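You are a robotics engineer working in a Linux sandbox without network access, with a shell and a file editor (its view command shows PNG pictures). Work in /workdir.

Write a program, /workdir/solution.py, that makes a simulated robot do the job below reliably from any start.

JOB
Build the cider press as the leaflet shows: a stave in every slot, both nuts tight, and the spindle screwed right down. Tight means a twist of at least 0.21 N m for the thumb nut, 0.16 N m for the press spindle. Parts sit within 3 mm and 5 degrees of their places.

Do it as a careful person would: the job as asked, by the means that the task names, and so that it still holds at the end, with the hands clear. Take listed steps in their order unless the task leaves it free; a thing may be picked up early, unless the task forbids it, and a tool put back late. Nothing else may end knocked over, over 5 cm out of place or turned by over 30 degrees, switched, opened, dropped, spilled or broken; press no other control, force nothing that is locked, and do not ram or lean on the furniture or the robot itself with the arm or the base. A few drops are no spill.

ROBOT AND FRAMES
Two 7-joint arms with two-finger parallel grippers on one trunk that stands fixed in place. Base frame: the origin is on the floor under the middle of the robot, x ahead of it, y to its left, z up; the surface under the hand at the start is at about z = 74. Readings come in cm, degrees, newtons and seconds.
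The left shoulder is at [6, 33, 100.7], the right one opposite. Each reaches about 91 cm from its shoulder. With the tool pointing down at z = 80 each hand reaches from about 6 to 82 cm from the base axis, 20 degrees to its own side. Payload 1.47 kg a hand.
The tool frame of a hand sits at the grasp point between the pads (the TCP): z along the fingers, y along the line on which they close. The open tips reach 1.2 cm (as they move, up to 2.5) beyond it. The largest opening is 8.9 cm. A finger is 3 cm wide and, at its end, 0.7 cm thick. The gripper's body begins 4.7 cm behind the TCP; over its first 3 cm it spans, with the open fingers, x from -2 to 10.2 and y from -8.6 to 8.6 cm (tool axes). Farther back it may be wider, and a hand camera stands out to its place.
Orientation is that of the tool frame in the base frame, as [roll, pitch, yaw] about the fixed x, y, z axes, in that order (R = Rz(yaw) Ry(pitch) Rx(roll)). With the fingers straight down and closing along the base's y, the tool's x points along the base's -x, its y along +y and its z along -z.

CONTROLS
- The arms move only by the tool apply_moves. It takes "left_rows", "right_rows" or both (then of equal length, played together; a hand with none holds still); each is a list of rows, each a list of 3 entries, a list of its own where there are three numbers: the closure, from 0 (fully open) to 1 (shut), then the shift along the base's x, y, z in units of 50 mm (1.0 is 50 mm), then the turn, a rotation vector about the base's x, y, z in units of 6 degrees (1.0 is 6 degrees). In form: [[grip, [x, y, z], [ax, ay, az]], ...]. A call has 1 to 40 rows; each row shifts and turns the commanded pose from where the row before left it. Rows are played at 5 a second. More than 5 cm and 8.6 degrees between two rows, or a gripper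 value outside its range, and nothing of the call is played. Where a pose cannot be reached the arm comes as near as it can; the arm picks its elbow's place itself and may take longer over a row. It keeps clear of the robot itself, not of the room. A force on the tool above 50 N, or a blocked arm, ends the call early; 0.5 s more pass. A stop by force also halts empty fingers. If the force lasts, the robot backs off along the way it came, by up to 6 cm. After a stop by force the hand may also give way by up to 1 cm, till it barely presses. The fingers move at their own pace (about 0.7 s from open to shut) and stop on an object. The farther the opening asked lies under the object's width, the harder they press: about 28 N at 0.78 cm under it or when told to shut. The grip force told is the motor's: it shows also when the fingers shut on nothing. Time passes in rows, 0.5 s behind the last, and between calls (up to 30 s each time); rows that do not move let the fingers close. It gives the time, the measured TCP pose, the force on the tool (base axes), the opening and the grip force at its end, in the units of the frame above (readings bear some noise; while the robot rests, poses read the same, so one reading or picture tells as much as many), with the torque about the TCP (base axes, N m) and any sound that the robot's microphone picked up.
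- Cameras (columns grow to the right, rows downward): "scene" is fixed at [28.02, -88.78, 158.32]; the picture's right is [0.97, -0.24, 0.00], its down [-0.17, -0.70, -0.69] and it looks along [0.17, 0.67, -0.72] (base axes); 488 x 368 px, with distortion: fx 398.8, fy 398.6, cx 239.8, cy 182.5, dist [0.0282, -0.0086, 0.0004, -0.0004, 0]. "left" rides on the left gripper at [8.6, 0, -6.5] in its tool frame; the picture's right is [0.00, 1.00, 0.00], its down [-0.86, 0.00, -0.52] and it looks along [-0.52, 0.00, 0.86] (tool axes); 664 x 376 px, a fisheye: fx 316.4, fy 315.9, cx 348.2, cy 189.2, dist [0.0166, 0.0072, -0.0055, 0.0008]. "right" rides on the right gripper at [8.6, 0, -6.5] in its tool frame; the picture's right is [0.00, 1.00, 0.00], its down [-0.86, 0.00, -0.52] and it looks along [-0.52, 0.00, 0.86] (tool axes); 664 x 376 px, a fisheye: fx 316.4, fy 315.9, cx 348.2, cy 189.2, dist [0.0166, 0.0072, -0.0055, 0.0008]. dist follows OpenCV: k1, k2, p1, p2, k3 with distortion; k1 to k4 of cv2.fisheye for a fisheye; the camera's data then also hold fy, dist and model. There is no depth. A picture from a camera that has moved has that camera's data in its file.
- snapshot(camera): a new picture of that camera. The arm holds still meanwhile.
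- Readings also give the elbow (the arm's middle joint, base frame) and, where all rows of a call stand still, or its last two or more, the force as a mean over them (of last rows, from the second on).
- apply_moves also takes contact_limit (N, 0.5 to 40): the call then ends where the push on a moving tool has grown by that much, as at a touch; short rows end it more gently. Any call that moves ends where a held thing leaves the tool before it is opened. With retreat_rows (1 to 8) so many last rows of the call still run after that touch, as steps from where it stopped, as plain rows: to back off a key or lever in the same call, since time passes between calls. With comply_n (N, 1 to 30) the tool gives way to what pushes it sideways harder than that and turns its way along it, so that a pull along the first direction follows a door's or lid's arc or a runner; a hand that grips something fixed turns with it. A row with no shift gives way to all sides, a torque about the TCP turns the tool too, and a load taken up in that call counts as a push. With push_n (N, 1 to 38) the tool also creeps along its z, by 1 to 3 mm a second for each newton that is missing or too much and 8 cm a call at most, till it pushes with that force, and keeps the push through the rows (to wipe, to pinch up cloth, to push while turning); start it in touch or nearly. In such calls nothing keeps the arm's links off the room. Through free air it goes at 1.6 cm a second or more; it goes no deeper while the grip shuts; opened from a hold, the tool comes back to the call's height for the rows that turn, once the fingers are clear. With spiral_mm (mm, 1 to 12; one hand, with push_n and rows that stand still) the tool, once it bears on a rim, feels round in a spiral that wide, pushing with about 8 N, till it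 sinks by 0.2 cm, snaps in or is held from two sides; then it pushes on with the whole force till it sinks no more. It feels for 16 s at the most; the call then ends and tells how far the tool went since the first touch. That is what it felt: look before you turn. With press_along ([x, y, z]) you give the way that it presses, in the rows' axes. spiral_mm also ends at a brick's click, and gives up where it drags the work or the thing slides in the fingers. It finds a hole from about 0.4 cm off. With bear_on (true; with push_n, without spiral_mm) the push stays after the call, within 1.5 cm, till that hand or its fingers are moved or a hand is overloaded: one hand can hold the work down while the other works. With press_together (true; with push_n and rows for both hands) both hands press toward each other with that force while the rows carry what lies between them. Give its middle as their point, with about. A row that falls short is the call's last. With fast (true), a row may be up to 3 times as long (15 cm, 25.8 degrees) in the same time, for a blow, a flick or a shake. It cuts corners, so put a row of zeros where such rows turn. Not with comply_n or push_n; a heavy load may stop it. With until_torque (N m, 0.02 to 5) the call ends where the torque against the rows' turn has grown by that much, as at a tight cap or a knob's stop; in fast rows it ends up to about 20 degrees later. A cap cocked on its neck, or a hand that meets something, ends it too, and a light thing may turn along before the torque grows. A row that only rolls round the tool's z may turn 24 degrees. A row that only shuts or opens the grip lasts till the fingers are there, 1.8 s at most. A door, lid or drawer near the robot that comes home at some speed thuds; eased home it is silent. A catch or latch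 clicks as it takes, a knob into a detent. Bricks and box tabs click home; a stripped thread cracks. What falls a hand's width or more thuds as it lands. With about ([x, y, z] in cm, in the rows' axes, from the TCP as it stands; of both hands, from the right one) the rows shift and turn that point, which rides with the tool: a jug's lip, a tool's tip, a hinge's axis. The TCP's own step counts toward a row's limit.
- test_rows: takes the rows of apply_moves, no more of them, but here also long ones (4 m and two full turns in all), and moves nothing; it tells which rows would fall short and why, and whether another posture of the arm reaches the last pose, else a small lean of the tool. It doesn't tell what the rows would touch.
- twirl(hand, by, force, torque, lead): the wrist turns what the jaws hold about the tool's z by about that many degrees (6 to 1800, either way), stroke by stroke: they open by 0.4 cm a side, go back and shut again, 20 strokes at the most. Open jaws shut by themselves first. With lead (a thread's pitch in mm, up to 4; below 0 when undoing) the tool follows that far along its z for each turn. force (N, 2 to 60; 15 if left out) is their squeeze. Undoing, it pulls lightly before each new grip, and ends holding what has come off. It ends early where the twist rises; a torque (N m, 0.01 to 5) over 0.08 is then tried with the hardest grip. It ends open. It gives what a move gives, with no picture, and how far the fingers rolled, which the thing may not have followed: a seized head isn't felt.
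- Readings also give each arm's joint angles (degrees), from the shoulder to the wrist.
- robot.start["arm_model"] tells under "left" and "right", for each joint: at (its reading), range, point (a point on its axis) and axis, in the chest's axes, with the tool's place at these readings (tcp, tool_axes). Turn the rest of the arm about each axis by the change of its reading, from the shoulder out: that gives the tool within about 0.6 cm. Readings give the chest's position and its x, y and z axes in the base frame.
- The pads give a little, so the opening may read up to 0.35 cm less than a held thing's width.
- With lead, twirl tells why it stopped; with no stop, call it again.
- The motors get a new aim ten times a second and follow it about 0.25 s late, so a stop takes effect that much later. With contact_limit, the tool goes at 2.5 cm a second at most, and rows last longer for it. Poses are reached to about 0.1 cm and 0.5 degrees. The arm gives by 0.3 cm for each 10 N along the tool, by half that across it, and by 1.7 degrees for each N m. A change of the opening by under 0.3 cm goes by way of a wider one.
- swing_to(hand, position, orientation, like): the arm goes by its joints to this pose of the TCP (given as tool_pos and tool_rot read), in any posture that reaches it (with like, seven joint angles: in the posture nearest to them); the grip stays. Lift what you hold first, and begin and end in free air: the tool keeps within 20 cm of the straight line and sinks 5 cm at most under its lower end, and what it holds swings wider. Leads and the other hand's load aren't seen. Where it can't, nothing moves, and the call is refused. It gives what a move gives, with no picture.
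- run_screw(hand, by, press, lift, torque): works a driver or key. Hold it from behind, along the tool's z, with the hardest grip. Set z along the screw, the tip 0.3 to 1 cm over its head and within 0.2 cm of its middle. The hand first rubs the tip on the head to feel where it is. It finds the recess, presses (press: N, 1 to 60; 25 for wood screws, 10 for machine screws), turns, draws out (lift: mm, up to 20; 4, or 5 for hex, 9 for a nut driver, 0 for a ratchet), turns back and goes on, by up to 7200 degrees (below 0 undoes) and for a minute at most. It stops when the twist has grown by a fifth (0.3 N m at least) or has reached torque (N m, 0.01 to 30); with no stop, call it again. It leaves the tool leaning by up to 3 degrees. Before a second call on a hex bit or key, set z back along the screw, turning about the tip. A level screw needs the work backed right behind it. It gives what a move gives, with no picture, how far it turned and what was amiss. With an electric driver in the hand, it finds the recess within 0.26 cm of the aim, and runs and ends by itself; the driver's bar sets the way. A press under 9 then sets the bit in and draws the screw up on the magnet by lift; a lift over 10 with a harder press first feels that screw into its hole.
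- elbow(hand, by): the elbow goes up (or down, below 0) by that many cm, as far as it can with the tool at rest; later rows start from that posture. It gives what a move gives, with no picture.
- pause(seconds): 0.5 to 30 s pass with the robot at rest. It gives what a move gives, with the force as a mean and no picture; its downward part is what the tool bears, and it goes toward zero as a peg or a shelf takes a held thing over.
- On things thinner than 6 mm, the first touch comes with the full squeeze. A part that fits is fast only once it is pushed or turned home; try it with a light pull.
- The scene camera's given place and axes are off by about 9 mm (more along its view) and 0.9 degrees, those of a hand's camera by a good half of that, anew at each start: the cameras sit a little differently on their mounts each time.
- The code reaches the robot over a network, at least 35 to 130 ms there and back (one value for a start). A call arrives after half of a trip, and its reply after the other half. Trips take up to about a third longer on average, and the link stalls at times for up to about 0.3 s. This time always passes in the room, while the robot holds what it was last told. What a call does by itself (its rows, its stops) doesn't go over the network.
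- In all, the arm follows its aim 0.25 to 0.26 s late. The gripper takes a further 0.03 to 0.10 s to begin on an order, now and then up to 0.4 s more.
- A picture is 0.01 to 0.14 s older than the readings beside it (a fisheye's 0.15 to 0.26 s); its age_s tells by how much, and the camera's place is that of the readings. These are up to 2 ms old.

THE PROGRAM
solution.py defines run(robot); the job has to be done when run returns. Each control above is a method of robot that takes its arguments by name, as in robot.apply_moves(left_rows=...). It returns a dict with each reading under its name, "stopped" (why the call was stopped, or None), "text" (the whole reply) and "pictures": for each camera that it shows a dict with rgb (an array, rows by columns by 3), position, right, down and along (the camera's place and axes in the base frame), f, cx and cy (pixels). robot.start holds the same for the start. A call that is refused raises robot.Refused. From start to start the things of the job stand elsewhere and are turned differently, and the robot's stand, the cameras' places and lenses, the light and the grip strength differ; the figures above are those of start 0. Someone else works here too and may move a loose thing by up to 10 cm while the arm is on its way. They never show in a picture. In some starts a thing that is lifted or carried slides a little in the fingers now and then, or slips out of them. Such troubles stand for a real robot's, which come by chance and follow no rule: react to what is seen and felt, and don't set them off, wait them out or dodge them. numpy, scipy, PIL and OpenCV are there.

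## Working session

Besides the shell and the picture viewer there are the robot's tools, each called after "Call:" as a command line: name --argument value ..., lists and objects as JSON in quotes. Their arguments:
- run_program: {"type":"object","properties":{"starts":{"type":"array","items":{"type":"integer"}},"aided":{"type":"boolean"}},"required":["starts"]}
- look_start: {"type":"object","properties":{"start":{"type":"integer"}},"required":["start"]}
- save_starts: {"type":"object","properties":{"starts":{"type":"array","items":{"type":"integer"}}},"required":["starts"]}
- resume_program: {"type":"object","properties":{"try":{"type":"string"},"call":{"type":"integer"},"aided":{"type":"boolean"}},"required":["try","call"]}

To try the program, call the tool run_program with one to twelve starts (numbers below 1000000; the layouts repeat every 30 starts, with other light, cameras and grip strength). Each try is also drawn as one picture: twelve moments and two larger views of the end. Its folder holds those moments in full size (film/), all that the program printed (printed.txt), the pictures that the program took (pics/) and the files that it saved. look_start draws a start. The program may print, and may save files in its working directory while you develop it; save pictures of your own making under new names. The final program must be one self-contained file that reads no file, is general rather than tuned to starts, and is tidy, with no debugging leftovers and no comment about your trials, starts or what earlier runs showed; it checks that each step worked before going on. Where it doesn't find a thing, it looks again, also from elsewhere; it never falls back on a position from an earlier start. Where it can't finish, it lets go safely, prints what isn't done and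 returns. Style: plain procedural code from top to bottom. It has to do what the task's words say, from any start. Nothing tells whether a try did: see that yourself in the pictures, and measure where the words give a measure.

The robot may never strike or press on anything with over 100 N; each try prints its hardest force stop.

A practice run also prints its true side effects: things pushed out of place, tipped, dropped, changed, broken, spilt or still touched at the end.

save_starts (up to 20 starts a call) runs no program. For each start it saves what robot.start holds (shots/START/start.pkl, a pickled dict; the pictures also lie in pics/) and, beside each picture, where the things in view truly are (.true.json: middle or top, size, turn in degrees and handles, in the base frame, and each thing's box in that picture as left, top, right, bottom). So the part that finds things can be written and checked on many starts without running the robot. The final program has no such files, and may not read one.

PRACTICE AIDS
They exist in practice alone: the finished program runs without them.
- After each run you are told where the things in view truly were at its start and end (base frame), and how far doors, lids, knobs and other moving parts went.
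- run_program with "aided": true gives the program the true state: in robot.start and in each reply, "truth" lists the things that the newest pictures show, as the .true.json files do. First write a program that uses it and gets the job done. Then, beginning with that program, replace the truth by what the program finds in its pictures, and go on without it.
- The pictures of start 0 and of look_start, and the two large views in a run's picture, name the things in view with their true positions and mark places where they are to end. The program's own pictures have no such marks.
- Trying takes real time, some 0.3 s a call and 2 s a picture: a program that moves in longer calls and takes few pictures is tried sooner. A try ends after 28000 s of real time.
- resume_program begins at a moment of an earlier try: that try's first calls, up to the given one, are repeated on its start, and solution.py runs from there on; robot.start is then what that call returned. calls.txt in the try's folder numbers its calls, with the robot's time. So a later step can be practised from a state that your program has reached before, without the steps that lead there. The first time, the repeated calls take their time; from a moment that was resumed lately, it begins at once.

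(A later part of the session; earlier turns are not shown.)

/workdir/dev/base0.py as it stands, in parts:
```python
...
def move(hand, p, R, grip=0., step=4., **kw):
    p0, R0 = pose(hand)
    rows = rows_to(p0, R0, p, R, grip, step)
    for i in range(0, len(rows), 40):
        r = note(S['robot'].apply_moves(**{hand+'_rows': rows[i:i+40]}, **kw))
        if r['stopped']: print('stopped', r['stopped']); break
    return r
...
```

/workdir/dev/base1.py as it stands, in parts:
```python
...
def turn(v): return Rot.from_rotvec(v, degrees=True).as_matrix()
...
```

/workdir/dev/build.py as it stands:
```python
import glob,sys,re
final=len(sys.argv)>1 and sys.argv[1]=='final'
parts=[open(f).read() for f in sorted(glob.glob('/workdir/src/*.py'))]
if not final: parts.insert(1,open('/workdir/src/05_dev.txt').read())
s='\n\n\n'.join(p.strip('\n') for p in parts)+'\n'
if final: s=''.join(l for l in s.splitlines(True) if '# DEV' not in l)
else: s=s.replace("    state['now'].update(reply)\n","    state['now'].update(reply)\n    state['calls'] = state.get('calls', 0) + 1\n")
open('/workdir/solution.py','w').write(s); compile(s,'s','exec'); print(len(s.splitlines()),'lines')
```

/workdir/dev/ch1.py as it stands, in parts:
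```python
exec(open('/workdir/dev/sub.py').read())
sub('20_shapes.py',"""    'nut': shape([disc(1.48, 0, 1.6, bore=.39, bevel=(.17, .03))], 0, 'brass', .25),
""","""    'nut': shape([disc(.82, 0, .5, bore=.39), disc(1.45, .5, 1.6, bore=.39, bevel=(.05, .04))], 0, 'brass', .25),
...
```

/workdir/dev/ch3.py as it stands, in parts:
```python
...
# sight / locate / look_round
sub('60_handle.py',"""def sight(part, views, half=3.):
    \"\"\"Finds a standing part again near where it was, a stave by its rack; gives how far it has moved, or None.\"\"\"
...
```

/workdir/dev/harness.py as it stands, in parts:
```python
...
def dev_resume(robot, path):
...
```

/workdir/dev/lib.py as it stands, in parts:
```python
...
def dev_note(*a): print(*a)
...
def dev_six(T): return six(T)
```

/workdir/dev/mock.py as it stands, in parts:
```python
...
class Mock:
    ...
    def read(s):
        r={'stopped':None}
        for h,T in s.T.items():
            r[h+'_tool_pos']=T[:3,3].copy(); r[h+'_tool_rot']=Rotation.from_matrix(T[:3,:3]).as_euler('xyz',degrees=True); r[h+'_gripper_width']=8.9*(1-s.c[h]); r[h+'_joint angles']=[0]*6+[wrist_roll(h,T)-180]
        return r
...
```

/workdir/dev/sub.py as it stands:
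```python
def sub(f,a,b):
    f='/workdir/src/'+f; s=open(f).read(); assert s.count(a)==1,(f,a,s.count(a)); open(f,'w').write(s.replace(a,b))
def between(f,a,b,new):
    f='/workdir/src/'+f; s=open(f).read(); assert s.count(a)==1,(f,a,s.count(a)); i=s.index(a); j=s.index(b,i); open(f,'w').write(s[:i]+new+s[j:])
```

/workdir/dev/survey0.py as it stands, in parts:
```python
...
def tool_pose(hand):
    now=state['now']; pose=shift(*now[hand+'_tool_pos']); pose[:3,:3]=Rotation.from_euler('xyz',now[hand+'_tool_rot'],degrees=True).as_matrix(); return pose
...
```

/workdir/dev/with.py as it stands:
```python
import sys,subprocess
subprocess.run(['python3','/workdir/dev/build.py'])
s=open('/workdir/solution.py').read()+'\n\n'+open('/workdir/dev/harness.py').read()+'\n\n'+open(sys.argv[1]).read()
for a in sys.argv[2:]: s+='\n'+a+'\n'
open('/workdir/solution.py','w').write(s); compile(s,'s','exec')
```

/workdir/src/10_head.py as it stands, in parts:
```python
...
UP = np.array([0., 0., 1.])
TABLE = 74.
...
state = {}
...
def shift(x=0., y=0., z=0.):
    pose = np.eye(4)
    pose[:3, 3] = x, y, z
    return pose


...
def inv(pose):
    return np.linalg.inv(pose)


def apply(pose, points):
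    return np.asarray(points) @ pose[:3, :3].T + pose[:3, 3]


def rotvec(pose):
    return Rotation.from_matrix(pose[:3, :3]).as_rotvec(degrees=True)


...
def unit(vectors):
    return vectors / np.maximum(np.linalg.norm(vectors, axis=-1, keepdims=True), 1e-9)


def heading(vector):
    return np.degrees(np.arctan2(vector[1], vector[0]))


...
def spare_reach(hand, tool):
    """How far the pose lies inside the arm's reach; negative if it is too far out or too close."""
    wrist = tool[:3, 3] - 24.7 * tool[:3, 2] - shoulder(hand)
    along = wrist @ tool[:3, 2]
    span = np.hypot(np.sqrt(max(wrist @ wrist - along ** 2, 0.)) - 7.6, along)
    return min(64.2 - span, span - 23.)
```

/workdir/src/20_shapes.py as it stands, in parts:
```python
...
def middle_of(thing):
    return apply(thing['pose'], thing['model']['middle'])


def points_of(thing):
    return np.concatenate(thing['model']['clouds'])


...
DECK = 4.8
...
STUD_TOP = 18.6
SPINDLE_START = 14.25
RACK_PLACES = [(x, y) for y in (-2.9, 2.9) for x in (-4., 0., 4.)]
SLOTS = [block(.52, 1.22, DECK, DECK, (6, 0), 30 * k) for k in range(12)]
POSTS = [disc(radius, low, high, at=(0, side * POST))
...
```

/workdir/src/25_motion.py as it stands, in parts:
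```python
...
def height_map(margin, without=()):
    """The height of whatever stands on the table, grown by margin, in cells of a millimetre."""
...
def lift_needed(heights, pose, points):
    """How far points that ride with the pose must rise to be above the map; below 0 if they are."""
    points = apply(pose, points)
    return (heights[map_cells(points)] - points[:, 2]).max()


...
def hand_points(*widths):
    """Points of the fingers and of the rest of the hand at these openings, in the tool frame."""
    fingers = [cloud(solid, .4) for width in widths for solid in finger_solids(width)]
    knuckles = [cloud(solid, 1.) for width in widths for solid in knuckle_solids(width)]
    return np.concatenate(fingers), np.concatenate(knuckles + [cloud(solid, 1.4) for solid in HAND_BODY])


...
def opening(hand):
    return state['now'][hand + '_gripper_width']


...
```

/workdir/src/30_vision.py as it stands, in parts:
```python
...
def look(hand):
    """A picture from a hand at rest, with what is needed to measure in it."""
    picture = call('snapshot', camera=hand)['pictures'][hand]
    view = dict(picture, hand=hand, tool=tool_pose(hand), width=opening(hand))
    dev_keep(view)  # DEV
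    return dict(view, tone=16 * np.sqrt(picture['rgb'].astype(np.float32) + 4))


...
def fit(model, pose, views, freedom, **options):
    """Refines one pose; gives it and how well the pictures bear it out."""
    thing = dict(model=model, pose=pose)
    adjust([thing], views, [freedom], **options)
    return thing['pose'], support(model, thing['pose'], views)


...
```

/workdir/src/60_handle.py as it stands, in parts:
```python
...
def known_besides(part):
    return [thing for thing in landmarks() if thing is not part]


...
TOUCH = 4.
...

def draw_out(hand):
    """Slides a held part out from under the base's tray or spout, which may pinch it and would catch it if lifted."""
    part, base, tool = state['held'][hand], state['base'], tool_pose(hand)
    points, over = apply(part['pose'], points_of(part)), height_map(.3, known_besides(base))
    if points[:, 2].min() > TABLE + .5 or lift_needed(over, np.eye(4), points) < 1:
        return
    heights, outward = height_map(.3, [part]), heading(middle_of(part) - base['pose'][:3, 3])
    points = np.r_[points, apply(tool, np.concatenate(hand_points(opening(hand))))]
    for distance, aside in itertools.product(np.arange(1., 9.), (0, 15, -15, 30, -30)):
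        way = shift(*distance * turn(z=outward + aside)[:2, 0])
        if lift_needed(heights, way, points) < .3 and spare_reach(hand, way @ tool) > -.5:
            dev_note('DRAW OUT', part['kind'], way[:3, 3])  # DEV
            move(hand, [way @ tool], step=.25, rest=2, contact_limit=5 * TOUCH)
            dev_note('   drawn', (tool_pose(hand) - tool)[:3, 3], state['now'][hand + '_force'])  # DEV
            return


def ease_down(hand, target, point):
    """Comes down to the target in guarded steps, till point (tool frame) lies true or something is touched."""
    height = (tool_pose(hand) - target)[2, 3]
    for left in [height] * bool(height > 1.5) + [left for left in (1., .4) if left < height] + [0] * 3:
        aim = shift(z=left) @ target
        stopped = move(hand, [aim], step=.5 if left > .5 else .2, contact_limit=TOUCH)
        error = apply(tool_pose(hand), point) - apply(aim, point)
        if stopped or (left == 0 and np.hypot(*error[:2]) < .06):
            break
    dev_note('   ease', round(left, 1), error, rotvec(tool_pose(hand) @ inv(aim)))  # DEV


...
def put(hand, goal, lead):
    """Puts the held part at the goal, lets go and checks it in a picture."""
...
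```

```bash
cd /workdir && cat > dev/pinch1.py <<'EOF'
def run(robot):
    dev_resume(robot, '/workdir/runs/%s/v020.pkl' % RUN)
    hand = 'left'
    part = [t for t in state['things'] if t['kind'] == 'plate'][0]
    state['closure'][hand] = 1.
    tool = tool_pose(hand)
    part['grip'] = inv(tool) @ part['pose']; state['held'][hand] = part
    tip = apply(state['base']['pose'], [-11.3, 0, 0])
    out = unit(np.r_[(part['pose'][:3, 3] - tip)[:2], 0])
    pivot = part['pose'][:3, 3] - 5.1 * out + 1.8 * UP
    print('tip dist', np.linalg.norm((part['pose'][:3, 3] - tip)[:2]), 'out', out, 'tool y', tool[:3, 1])
    def pose(a, d):
        return shift(*(pivot + d * out)) @ turn(*a * np.cross(out, UP)) @ shift(*-pivot) @ tool
    for a, d in [(5, .05), (10, .1), (15, .15), (20, .2), (25, .3), (25, 1), (25, 2), (0, 2.2)]:
        s = move(hand, [pose(a, d)], step=.15, rest=2, contact_limit=35)
        print(a, d, 'err', (tool_pose(hand) - pose(a, d))[:3, 3], rotvec(tool_pose(hand) @ inv(pose(a, d))), state['now'][hand + '_force'], state['now'][hand + '_torque'], opening(hand), (s or '')[:60])
    v = look(hand)
    p, b = fit(part['model'], part['pose'], [v], [.5, .5, .5, 5, 5, 5], reaches=(12, 8, 6, 4, 2.5, 1.5))
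    print('in hand', b, dev_six(inv(part['pose']) @ p))
    goal = state['base']['pose'] @ shift(z=DECK)
    put(hand, goal, 0.)
    print('put', part['status'], dev_six(inv(goal) @ part['pose']))
EOF
python3 dev/with.py dev/pinch1.py "RUN='034_start348'"
```

```text
1682 lines
```

Call:
resume_program --try "034_start348" --call 83

```text
start 348: the program ran to its end; ended at 222 s after 19 calls; force stops 0; side effects: none; picture: runs/035_start348/film.png
truly, at the start (base frame, cm): oak stave middle [32.8, 22.4, 79.8], turned -73.0 degrees; oak stave middle [34.0, 18.6, 79.8], turned -73.0 degrees; oak stave middle [35.2, 14.8, 79.8], turned -73.0 degrees; oak stave middle [38.3, 24.1, 79.8], turned -73.0 degrees; oak stave middle [39.5, 20.3, 79.8], turned -73.0 degrees; oak stave middle [40.7, 16.5, 79.8], turned -73.0 degrees; oak stave middle [27.8, -25.6, 79.8], turned -78.0 degrees; oak stave middle [28.6, -29.5, 79.8], turned -78.0 degrees; oak stave middle [29.4, -33.5, 79.8], turned -78.0 degrees; oak stave middle [33.5, -24.5, 79.8], turned -78.0 degrees; oak stave middle [34.3, -28.4, 79.8], turned -78.0 degrees; oak stave middle [35.1, -32.3, 79.8], turned -78.0 degrees; pressing plate middle [27.3, -4.7, 77.1], turned -106.0 degrees; spacer block middle [47.6, -30.3, 75.5], turned -33.0 degrees; iron thrust block middle [53.3, -18.7, 75.6], turned 155.0 degrees; basket hoop middle [55.8, 20.6, 75.0], turned -83.0 degrees
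truly, at the end (base frame, cm): oak stave middle [32.8, 22.4, 79.8], turned -73.0 degrees; oak stave middle [34.0, 18.6, 79.8], turned -73.0 degrees; oak stave middle [35.2, 14.8, 79.8], turned -73.0 degrees; oak stave middle [38.3, 24.1, 79.8], turned -73.0 degrees; oak stave middle [39.5, 20.3, 79.8], turned -73.0 degrees; oak stave middle [40.7, 16.5, 79.8], turned -73.0 degrees; oak stave middle [27.8, -25.6, 79.8], turned -78.0 degrees; oak stave middle [28.6, -29.5, 79.8], turned -78.0 degrees; oak stave middle [29.4, -33.5, 79.8], turned -78.0 degrees; oak stave middle [33.5, -24.5, 79.8], turned -78.0 degrees; oak stave middle [34.3, -28.4, 79.8], turned -78.0 degrees; oak stave middle [35.1, -32.3, 79.8], turned -78.0 degrees; pressing plate middle [43.5, -5.0, 81.8], turned -105.0 degrees; spacer block middle [47.6, -30.3, 75.5], turned -33.0 degrees; iron thrust block middle [53.3, -18.7, 75.6], turned 155.0 degrees; basket hoop middle [55.8, 20.6, 75.0], turned -83.0 degrees
tip dist 4.940098633609685 out [-1.    0.06  0.  ] tool y [-0.87 -0.49  0.01]
5 0.05 err [ 0.02  0.01 -0.16] [ 0.27 -0.31 -0.21] [1.6, -1.3, -6.0] [0.01, 0.01, -0.08] 1.6 
10 0.1 err [ 0.12  0.02 -0.14] [ 0.14 -0.29  0.1 ] [3.4, 1.8, -7.8] [0.01, 0.03, 0.0] 1.6 
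15 0.15 err [ 0.21  0.   -0.12] [-0.21 -0.21  0.23] [5.4, -0.4, -10.4] [-0.02, -0.02, -0.01] 1.6 
20 0.2 err [ 0.29 -0.03 -0.14] [ 0.22 -0.21  0.31] [6.2, 0.9, -12.2] [-0.02, -0.02, 0.05] 1.6 
25 0.3 err [-0.11  0.03  0.08] [-0.07  0.2   0.04] [-1.1, -0.5, -3.2] [-0.01, 0.1, 0.03] 1.6 
25 1 err [-0.1  -0.03  0.25] [ 0.02  0.02 -0.  ] [0.5, -0.7, -0.8] [-0.04, -0.06, 0.0] 1.6 
25 2 err [-0.03 -0.    0.17] [ 0.02  0.02 -0.  ] [-0.3, 0.7, -0.4] [-0.02, 0.0, -0.02] 1.6 
0 2.2 err [-0.16  0.1   0.12] [ 0.05 -0.09 -0.2 ] [-0.7, 0.1, -0.4] [0.04, 0.02, -0.01] 1.6 
in hand 0.9743589743589743 [-0.06 -0.03  0.02  1.16  1.43  0.01]
put standing [ 0.03 -0.03  0.    0.    0.    0.  ]
```

```bash
cd /workdir && cat > /tmp/e.py <<'EOF'
exec(open('/workdir/dev/sub.py').read())
between('60_handle.py','def draw_out(hand):','def ease_down(','''def tip_out(hand, pivot, way):
    """Frees a held part whose rim is pinched at the pivot: it is tipped up, drawn the way out and laid flat again."""
    tool, out = tool_pose(hand), unit((middle_of(state['held'][hand]) - pivot) * [1, 1, 0])
    tipped = [shift(*(pivot + out * angle / 80)) @ turn(*angle * np.cross(out, UP)) @ shift(*-pivot) @ tool
              for angle in range(0, 29, 4)]
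    move(hand, tipped + [way @ pose for pose in tipped[::-1]], step=.2, contact_limit=7 * TOUCH)
    dev_note('   tipped out', (tool_pose(hand) - tool)[:3, 3], state['now'][hand + '_force'])  # DEV


def draw_out(hand):
    """Slides a held part out from under the base's tray or spout, on which it would catch if lifted straight."""
    part, base, tool = state['held'][hand], state['base'], tool_pose(hand)
    points, over = apply(part['pose'], points_of(part)), height_map(.3, known_besides(base))
    if points[:, 2].min() > TABLE + .5 or lift_needed(over, np.eye(4), points) < 1:
        return
    spout = apply(base['pose'], SPOUT_TIP)
    at_spout = np.linalg.norm(points - spout, axis=1).min() < 1.5
    heights, outward = height_map(.3, [part]), heading(middle_of(part) - base['pose'][:3, 3])
    points = np.r_[points, apply(tool, np.concatenate(hand_points(opening(hand))))]
    for distance, aside in itertools.product(np.arange(1., 9.), (0, 15, -15, 30, -30)):
        way = shift(*distance * turn(z=outward + aside)[:2, 0])
        if lift_needed(heights, way, points) < .3 and spare_reach(hand, way @ tool) > -.5:
            dev_note('DRAW OUT', part['kind'], way[:3, 3], at_spout)  # DEV
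            if move(hand, [way @ tool], step=.2, contact_limit=TOUCH if at_spout else 3 * TOUCH) and at_spout:
                tip_out(hand, spout, way)
            return


''')
sub('20_shapes.py','SPINDLE_START = 14.25\n','SPINDLE_START = 14.25\nSPOUT_TIP = -11.15, 0., 1.8\n')
EOF
python3 /tmp/e.py; python3 dev/with.py dev/plate1.py
```

```text
1694 lines
```

Call:
run_program --starts '[378,381,258,351]'

```text
start 378: the program ran to its end; ended at 275 s after 140 calls; force stops 0; side effects: none; picture: runs/036_start378/film.png
truly, at the start (base frame, cm): oak stave middle [32.8, 22.4, 79.8], turned -73.0 degrees; oak stave middle [34.0, 18.6, 79.8], turned -73.0 degrees; oak stave middle [35.2, 14.8, 79.8], turned -73.0 degrees; oak stave middle [38.3, 24.1, 79.8], turned -73.0 degrees; oak stave middle [39.5, 20.3, 79.8], turned -73.0 degrees; oak stave middle [40.7, 16.5, 79.8], turned -73.0 degrees; oak stave middle [27.8, -25.6, 79.8], turned -78.0 degrees; oak stave middle [28.6, -29.5, 79.8], turned -78.0 degrees; oak stave middle [29.4, -33.5, 79.8], turned -78.0 degrees; oak stave middle [33.5, -24.5, 79.8], turned -78.0 degrees; oak stave middle [34.3, -28.4, 79.8], turned -78.0 degrees; oak stave middle [35.1, -32.3, 79.8], turned -78.0 degrees; pressing plate middle [27.3, -4.7, 77.1], turned -106.0 degrees; spacer block middle [47.6, -30.3, 75.5], turned -33.0 degrees; iron thrust block middle [53.3, -18.7, 75.6], turned 155.0 degrees; basket hoop middle [55.8, 20.6, 75.0], turned -83.0 degrees
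truly, at the end (base frame, cm): oak stave middle [32.8, 22.4, 79.8], turned -73.0 degrees; oak stave middle [34.0, 18.6, 79.8], turned -73.0 degrees; oak stave middle [35.2, 14.8, 79.8], turned -73.0 degrees; oak stave middle [40.7, 16.5, 79.8], turned -73.0 degrees; oak stave middle [27.8, -25.6, 79.8], turned -78.0 degrees; oak stave middle [28.6, -29.5, 79.8], turned -78.0 degrees; oak stave middle [29.4, -33.5, 79.8], turned -78.0 degrees; oak stave middle [33.5, -24.5, 79.8], turned -78.0 degrees; oak stave middle [34.3, -28.4, 79.8], turned -78.0 degrees; oak stave middle [35.1, -32.3, 79.8], turned -78.0 degrees; pressing plate middle [43.7, -5.0, 81.8], turned -92.0 degrees; spacer block middle [43.7, -5.0, 81.7], turned 53.0 degrees; iron thrust block middle [53.3, -18.7, 75.6], turned 155.0 degrees; basket hoop middle [55.8, 20.6, 75.0], turned -83.0 degrees; cross beam middle [41.6, 36.7, 75.3], turned 15.0 degrees; thumb nut middle [35.8, 46.3, 74.8], turned 79.0 degrees
Trying again, as the spacer is not where it was.
The press is built.

start 381: the program ran to its end; ended at 226 s after 116 calls; force stops 0; side effects: none; picture: runs/036_start381/film.png
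truly, at the start (base frame, cm): oak stave middle [37.4, 24.7, 79.8], turned -108.0 degrees; oak stave middle [36.2, 20.9, 79.8], turned -108.0 degrees; oak stave middle [35.0, 17.1, 79.8], turned -108.0 degrees; oak stave middle [42.9, 22.9, 79.8], turned -108.0 degrees; oak stave middle [41.7, 19.1, 79.8], turned -108.0 degrees; oak stave middle [40.5, 15.3, 79.8], turned -108.0 degrees; oak stave middle [41.8, -17.5, 79.8], turned -110.0 degrees; oak stave middle [40.5, -21.3, 79.8], turned -110.0 degrees; oak stave middle [39.1, -25.1, 79.8], turned -110.0 degrees; oak stave middle [47.3, -19.5, 79.8], turned -110.0 degrees; oak stave middle [45.9, -23.3, 79.8], turned -110.0 degrees; oak stave middle [44.6, -27.0, 79.8], turned -110.0 degrees; pressing plate middle [33.7, -3.5, 77.1], turned -146.0 degrees; spacer block middle [28.9, -16.5, 75.5], turned -71.0 degrees; iron thrust block middle [49.0, -41.8, 75.6], turned -29.0 degrees; basket hoop middle [56.4, 21.8, 75.0], turned -109.0 degrees
truly, at the end (base frame, cm): oak stave middle [37.4, 24.7, 79.8], turned -108.0 degrees; oak stave middle [36.2, 20.9, 79.8], turned -108.0 degrees; oak stave middle [35.0, 17.1, 79.8], turned -108.0 degrees; oak stave middle [42.9, 22.9, 79.8], turned -108.0 degrees; oak stave middle [41.7, 19.1, 79.8], turned -108.0 degrees; oak stave middle [40.5, 15.3, 79.8], turned -108.0 degrees; oak stave middle [41.8, -17.5, 79.8], turned -110.0 degrees; oak stave middle [40.5, -21.3, 79.8], turned -110.0 degrees; oak stave middle [39.1, -25.1, 79.8], turned -110.0 degrees; oak stave middle [47.3, -19.5, 79.8], turned -110.0 degrees; oak stave middle [45.9, -23.3, 79.8], turned -110.0 degrees; oak stave middle [44.6, -27.0, 79.8], turned -110.0 degrees; pressing plate middle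 [48.5, -0.1, 81.8], turned -147.0 degrees; spacer block middle [48.5, -0.1, 81.7], turned -41.0 degrees; iron thrust block middle [49.0, -41.8, 75.6], turned -29.0 degrees; basket hoop middle [56.4, 21.8, 75.0], turned -109.0 degrees
The press is built.

start 258: the program ran to its end; ended at 287 s after 151 calls; force stops 0; side effects: none; picture: runs/036_start258/film.png
truly, at the start (base frame, cm): oak stave middle [32.8, 22.4, 79.8], turned -73.0 degrees; oak stave middle [34.0, 18.6, 79.8], turned -73.0 degrees; oak stave middle [35.2, 14.8, 79.8], turned -73.0 degrees; oak stave middle [38.3, 24.1, 79.8], turned -73.0 degrees; oak stave middle [39.5, 20.3, 79.8], turned -73.0 degrees; oak stave middle [40.7, 16.5, 79.8], turned -73.0 degrees; oak stave middle [27.8, -25.6, 79.8], turned -78.0 degrees; oak stave middle [28.6, -29.5, 79.8], turned -78.0 degrees; oak stave middle [29.4, -33.5, 79.8], turned -78.0 degrees; oak stave middle [33.5, -24.5, 79.8], turned -78.0 degrees; oak stave middle [34.3, -28.4, 79.8], turned -78.0 degrees; oak stave middle [35.1, -32.3, 79.8], turned -78.0 degrees; pressing plate middle [27.3, -4.7, 77.1], turned -106.0 degrees; spacer block middle [47.6, -30.3, 75.5], turned -33.0 degrees; iron thrust block middle [53.3, -18.7, 75.6], turned 155.0 degrees; basket hoop middle [55.8, 20.6, 75.0], turned -83.0 degrees
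truly, at the end (base frame, cm): oak stave middle [32.8, 22.4, 79.8], turned -73.0 degrees; oak stave middle [34.0, 18.6, 79.8], turned -73.0 degrees; oak stave middle [35.2, 14.8, 79.8], turned -73.0 degrees; oak stave middle [38.3, 24.1, 79.8], turned -73.0 degrees; oak stave middle [39.5, 20.3, 79.8], turned -73.0 degrees; oak stave middle [40.7, 16.5, 79.8], turned -73.0 degrees; oak stave middle [27.8, -25.6, 79.8], turned -78.0 degrees; oak stave middle [28.6, -29.5, 79.8], turned -78.0 degrees; oak stave middle [29.4, -33.5, 79.8], turned -78.0 degrees; oak stave middle [33.5, -24.5, 79.8], turned -78.0 degrees; oak stave middle [34.3, -28.4, 79.8], turned -78.0 degrees; oak stave middle [35.1, -32.3, 79.8], turned -78.0 degrees; pressing plate middle [43.5, -5.0, 81.8], turned -84.0 degrees; spacer block middle [43.6, -5.0, 81.7], turned 11.0 degrees; iron thrust block middle [53.3, -18.7, 75.6], turned 155.0 degrees; basket hoop middle [55.8, 20.6, 75.0], turned -83.0 degrees
The press is built.

start 351: the program ran to its end; ended at 222 s after 114 calls; force stops 0; side effects: none; picture: runs/036_start351/film.png
truly, at the start (base frame, cm): oak stave middle [37.4, 24.7, 79.8], turned -108.0 degrees; oak stave middle [36.2, 20.9, 79.8], turned -108.0 degrees; oak stave middle [35.0, 17.1, 79.8], turned -108.0 degrees; oak stave middle [42.9, 22.9, 79.8], turned -108.0 degrees; oak stave middle [41.7, 19.1, 79.8], turned -108.0 degrees; oak stave middle [40.5, 15.3, 79.8], turned -108.0 degrees; oak stave middle [41.8, -17.5, 79.8], turned -110.0 degrees; oak stave middle [40.5, -21.3, 79.8], turned -110.0 degrees; oak stave middle [39.1, -25.1, 79.8], turned -110.0 degrees; oak stave middle [47.3, -19.5, 79.8], turned -110.0 degrees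; oak stave middle [45.9, -23.3, 79.8], turned -110.0 degrees; oak stave middle [44.6, -27.0, 79.8], turned -110.0 degrees; pressing plate middle [33.7, -3.5, 77.1], turned -146.0 degrees; spacer block middle [28.9, -16.5, 75.5], turned -71.0 degrees; iron thrust block middle [49.0, -41.8, 75.6], turned -29.0 degrees; basket hoop middle [56.4, 21.8, 75.0], turned -109.0 degrees
truly, at the end (base frame, cm): oak stave middle [37.4, 24.7, 79.8], turned -108.0 degrees; oak stave middle [36.2, 20.9, 79.8], turned -108.0 degrees; oak stave middle [35.0, 17.1, 79.8], turned -108.0 degrees; oak stave middle [42.9, 22.9, 79.8], turned -108.0 degrees; oak stave middle [41.7, 19.1, 79.8], turned -108.0 degrees; oak stave middle [40.5, 15.3, 79.8], turned -108.0 degrees; oak stave middle [41.8, -17.5, 79.8], turned -110.0 degrees; oak stave middle [40.5, -21.3, 79.8], turned -110.0 degrees; oak stave middle [39.1, -25.1, 79.8], turned -110.0 degrees; oak stave middle [47.3, -19.5, 79.8], turned -110.0 degrees; oak stave middle [45.9, -23.3, 79.8], turned -110.0 degrees; oak stave middle [44.6, -27.0, 79.8], turned -110.0 degrees; pressing plate middle [48.5, 0.0, 81.8], turned -146.0 degrees; spacer block middle [48.5, 0.0, 81.7], turned -41.0 degrees; iron thrust block middle [49.0, -41.8, 75.6], turned -29.0 degrees; basket hoop middle [56.4, 21.8, 75.0], turned -109.0 degrees
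The press is built.
```

```bash
cd /workdir; for s in 378 381 258 351; do echo == $s; grep 'things\|gripped\|DRAW\|tipped\|stopped\|MISHAP\|locate\|PLAN\|check\|slide' runs/036_start$s/log.txt | cut -c1-130; done
```

```text
== 378
[71 132s] things [('base', array([43.5 , -5.01, -0.02]), 0.8), ('leaflet', array([67.88,  8.31, -5.43]), 0.63), ('rack', array([ 3
[71 132s] PLAN plate left 0.8 1.59 1.6 lead 0.0 leans [0, 0] [ 43.5   -5.01  78.8    0.     0.   134.98]
[79 152s] gripped 1.59 23.1 [2.5, -2.9, -0.2]
[79 152s] DRAW OUT plate [-2.    0.03  0.  ] True
[80 153s] stopped 
[82 165s]    tipped out [-2.05  0.01  0.11] [0.4, -0.8, 0.9]
[88 175s] stopped 
[88 175s] slide -0.01 [0.1, 0.6, 1.0] [0.05, 0.04, 0.01]
[91 179s] check plate 0.76 [-0.11 -0.04  0.    0.    0.   -0.  ]
[91 179s] PLAN spacer right 1.3 4.8 1.6 lead 4.7 leans [10, 10] [  43.6    -5.06   80.23   -0.     -0.   -150.02]
[102 200s] MISHAP the spacer is not where it was
[120 225s] locate spacer 0.88 [ 53.39 -32.32  75.59] tilt 178.0
[120 225s] PLAN spacer right 1.1 4.8 1.6 lead 4.7 leans [2, 0] [  43.6    -5.06   80.23   -0.     -0.   -150.02]
[126 244s] gripped 4.44 23.1 [0.3, 0.2, -0.4]
[133 262s] stopped 
[133 262s] slide 0.01 [0.5, -0.1, -0.1] [-0.01, 0.03, -0.03]
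[136 266s] check spacer 0.67 [ 0.02 -0.02  0.    0.    0.   -0.  ]
== 381
[71 133s] things [('base', array([48.5 , -0.02,  0.03]), 0.9), ('leaflet', array([ 72.7 ,   5.28, -10.49]), 0.56), ('rack', array(
[71 133s] PLAN plate left 0.8 1.59 1.6 lead 0.0 leans [0, 0] [ 48.5   -0.02  78.8    0.     0.   135.03]
[79 153s] gripped 1.6 21.1 [0.5, -0.5, -0.2]
[79 153s] DRAW OUT plate [-1.76 -0.95  0.  ] True
[80 154s] stopped 
[82 166s]    tipped out [-1.85 -0.93 -0.01] [-0.3, -0.1, -0.2]
[90 178s] stopped 
[90 178s] slide -0.01 [-0.6, 0.1, 0.6] [-0.02, 0.03, -0.01]
[93 181s] check plate 0.88 [-0.06  0.07  0.    0.    0.    0.  ]
[93 181s] PLAN spacer left 0.9 4.8 1.6 lead 4.7 leans [10, 10] [ 48.49  -0.11  80.23   0.     0.   135.03]
[102 195s] gripped 4.76 20.5 [0.1, -0.6, -0.2]
[109 213s] stopped 
[109 213s] slide -0.0 [0.1, -0.2, 0.6] [0.02, 0.0, -0.03]
[112 216s] check spacer 0.77 [-0.1   0.03  0.    0.    0.    0.  ]
== 258
[71 132s] things [('base', array([43.5 , -5.01, -0.05]), 0.84), ('leaflet', array([68.19,  8.44, -5.33]), 0.17), ('rack', array([ 
[71 132s] PLAN plate left 0.8 1.59 1.6 lead 0.0 leans [0, 0] [ 43.5   -5.01  78.8    0.     0.   134.95]
[79 152s] gripped 1.58 23.9 [0.4, 0.3, 0.1]
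[79 152s] DRAW OUT plate [-2.    0.04  0.  ] True
[80 153s] stopped 
[82 165s]    tipped out [-2.03  0.04 -0.01] [0.8, 1.0, -0.3]
[88 175s] stopped 
[88 175s] slide -0.04 [-0.1, 0.2, 0.8] [-0.07, 0.02, 0.01]
[91 178s] check plate 0.91 [-0.19  0.02  0.    0.    0.    0.  ]
[108 202s] locate plate 0.82 [43.58 -5.15 79.56] tilt 0.1
[108 202s] PLAN plate left 1.0 1.59 1.6 lead 0.0 leans [0, 0] [ 43.5   -5.01  78.8    0.     0.   134.95]
[114 220s] gripped 1.59 23.6 [0.3, -0.1, 0.1]
[120 227s] stopped 
[120 227s] slide 0.07 [0.8, -0.7, -0.4] [0.0, 0.0, 0.01]
[123 231s] check plate 0.92 [-0.01 -0.01  0.    0.    0.    0.  ]
[123 231s] PLAN spacer right 1.3 4.8 1.6 lead 4.7 leans [10, 10] [  43.51   -5.02   80.23   -0.     -0.   -150.05]
[135 254s] gripped 4.55 24.0 [-0.3, 0.2, 0.3]
[144 275s] stopped 
[144 275s] slide -0.05 [-0.1, -0.1, 0.3] [-0.03, 0.0, 0.0]
[147 278s] check spacer 0.61 [-0.07  0.04  0.    0.    0.    0.  ]
== 351
[68 126s] things [('base', array([48.5 , -0.02,  0.05]), 0.91), ('leaflet', array([ 72.9 ,   4.92, -10.49]), 0.34), ('rack', array
[68 126s] PLAN plate left 0.8 1.59 1.6 lead 0.0 leans [0, 0] [ 48.5   -0.02  78.8    0.     0.   135.05]
[76 146s] gripped 1.57 28.0 [-1.2, -0.5, -0.2]
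[76 146s] DRAW OUT plate [-1.76 -0.95  0.  ] True
[77 147s] stopped 
[79 159s]    tipped out [-1.74 -1.03  0.06] [0.2, 0.5, -0.6]
[86 172s] stopped 
[86 172s] slide -0.04 [-0.2, -0.6, 0.1] [0.01, 0.06, -0.01]
[89 175s] check plate 0.88 [-0.07  0.02  0.    0.    0.    0.  ]
[89 175s] PLAN spacer left 0.9 4.8 1.6 lead 4.7 leans [10, 10] [ 48.54  -0.08  80.23   0.     0.   135.05]
[98 189s] gripped 4.78 28.3 [0.6, -0.4, 0.5]
[107 209s] stopped 
[107 209s] slide -0.01 [0.7, 0.2, 0.4] [-0.03, 0.01, 0.0]
[110 212s] check spacer 0.78 [-0.04 -0.06  0.    0.    0.    0.  ]
```

```bash
cd /workdir && python3 dev/build.py final && python3 dev/lint.py | grep -v 'UNDEFINED top'; grep -n 'dev_\|pickle\|open(' solution.py; cp solution.py dev/final_a.py
```

```text
1612 lines
unused top ['run']
long [] False False
```

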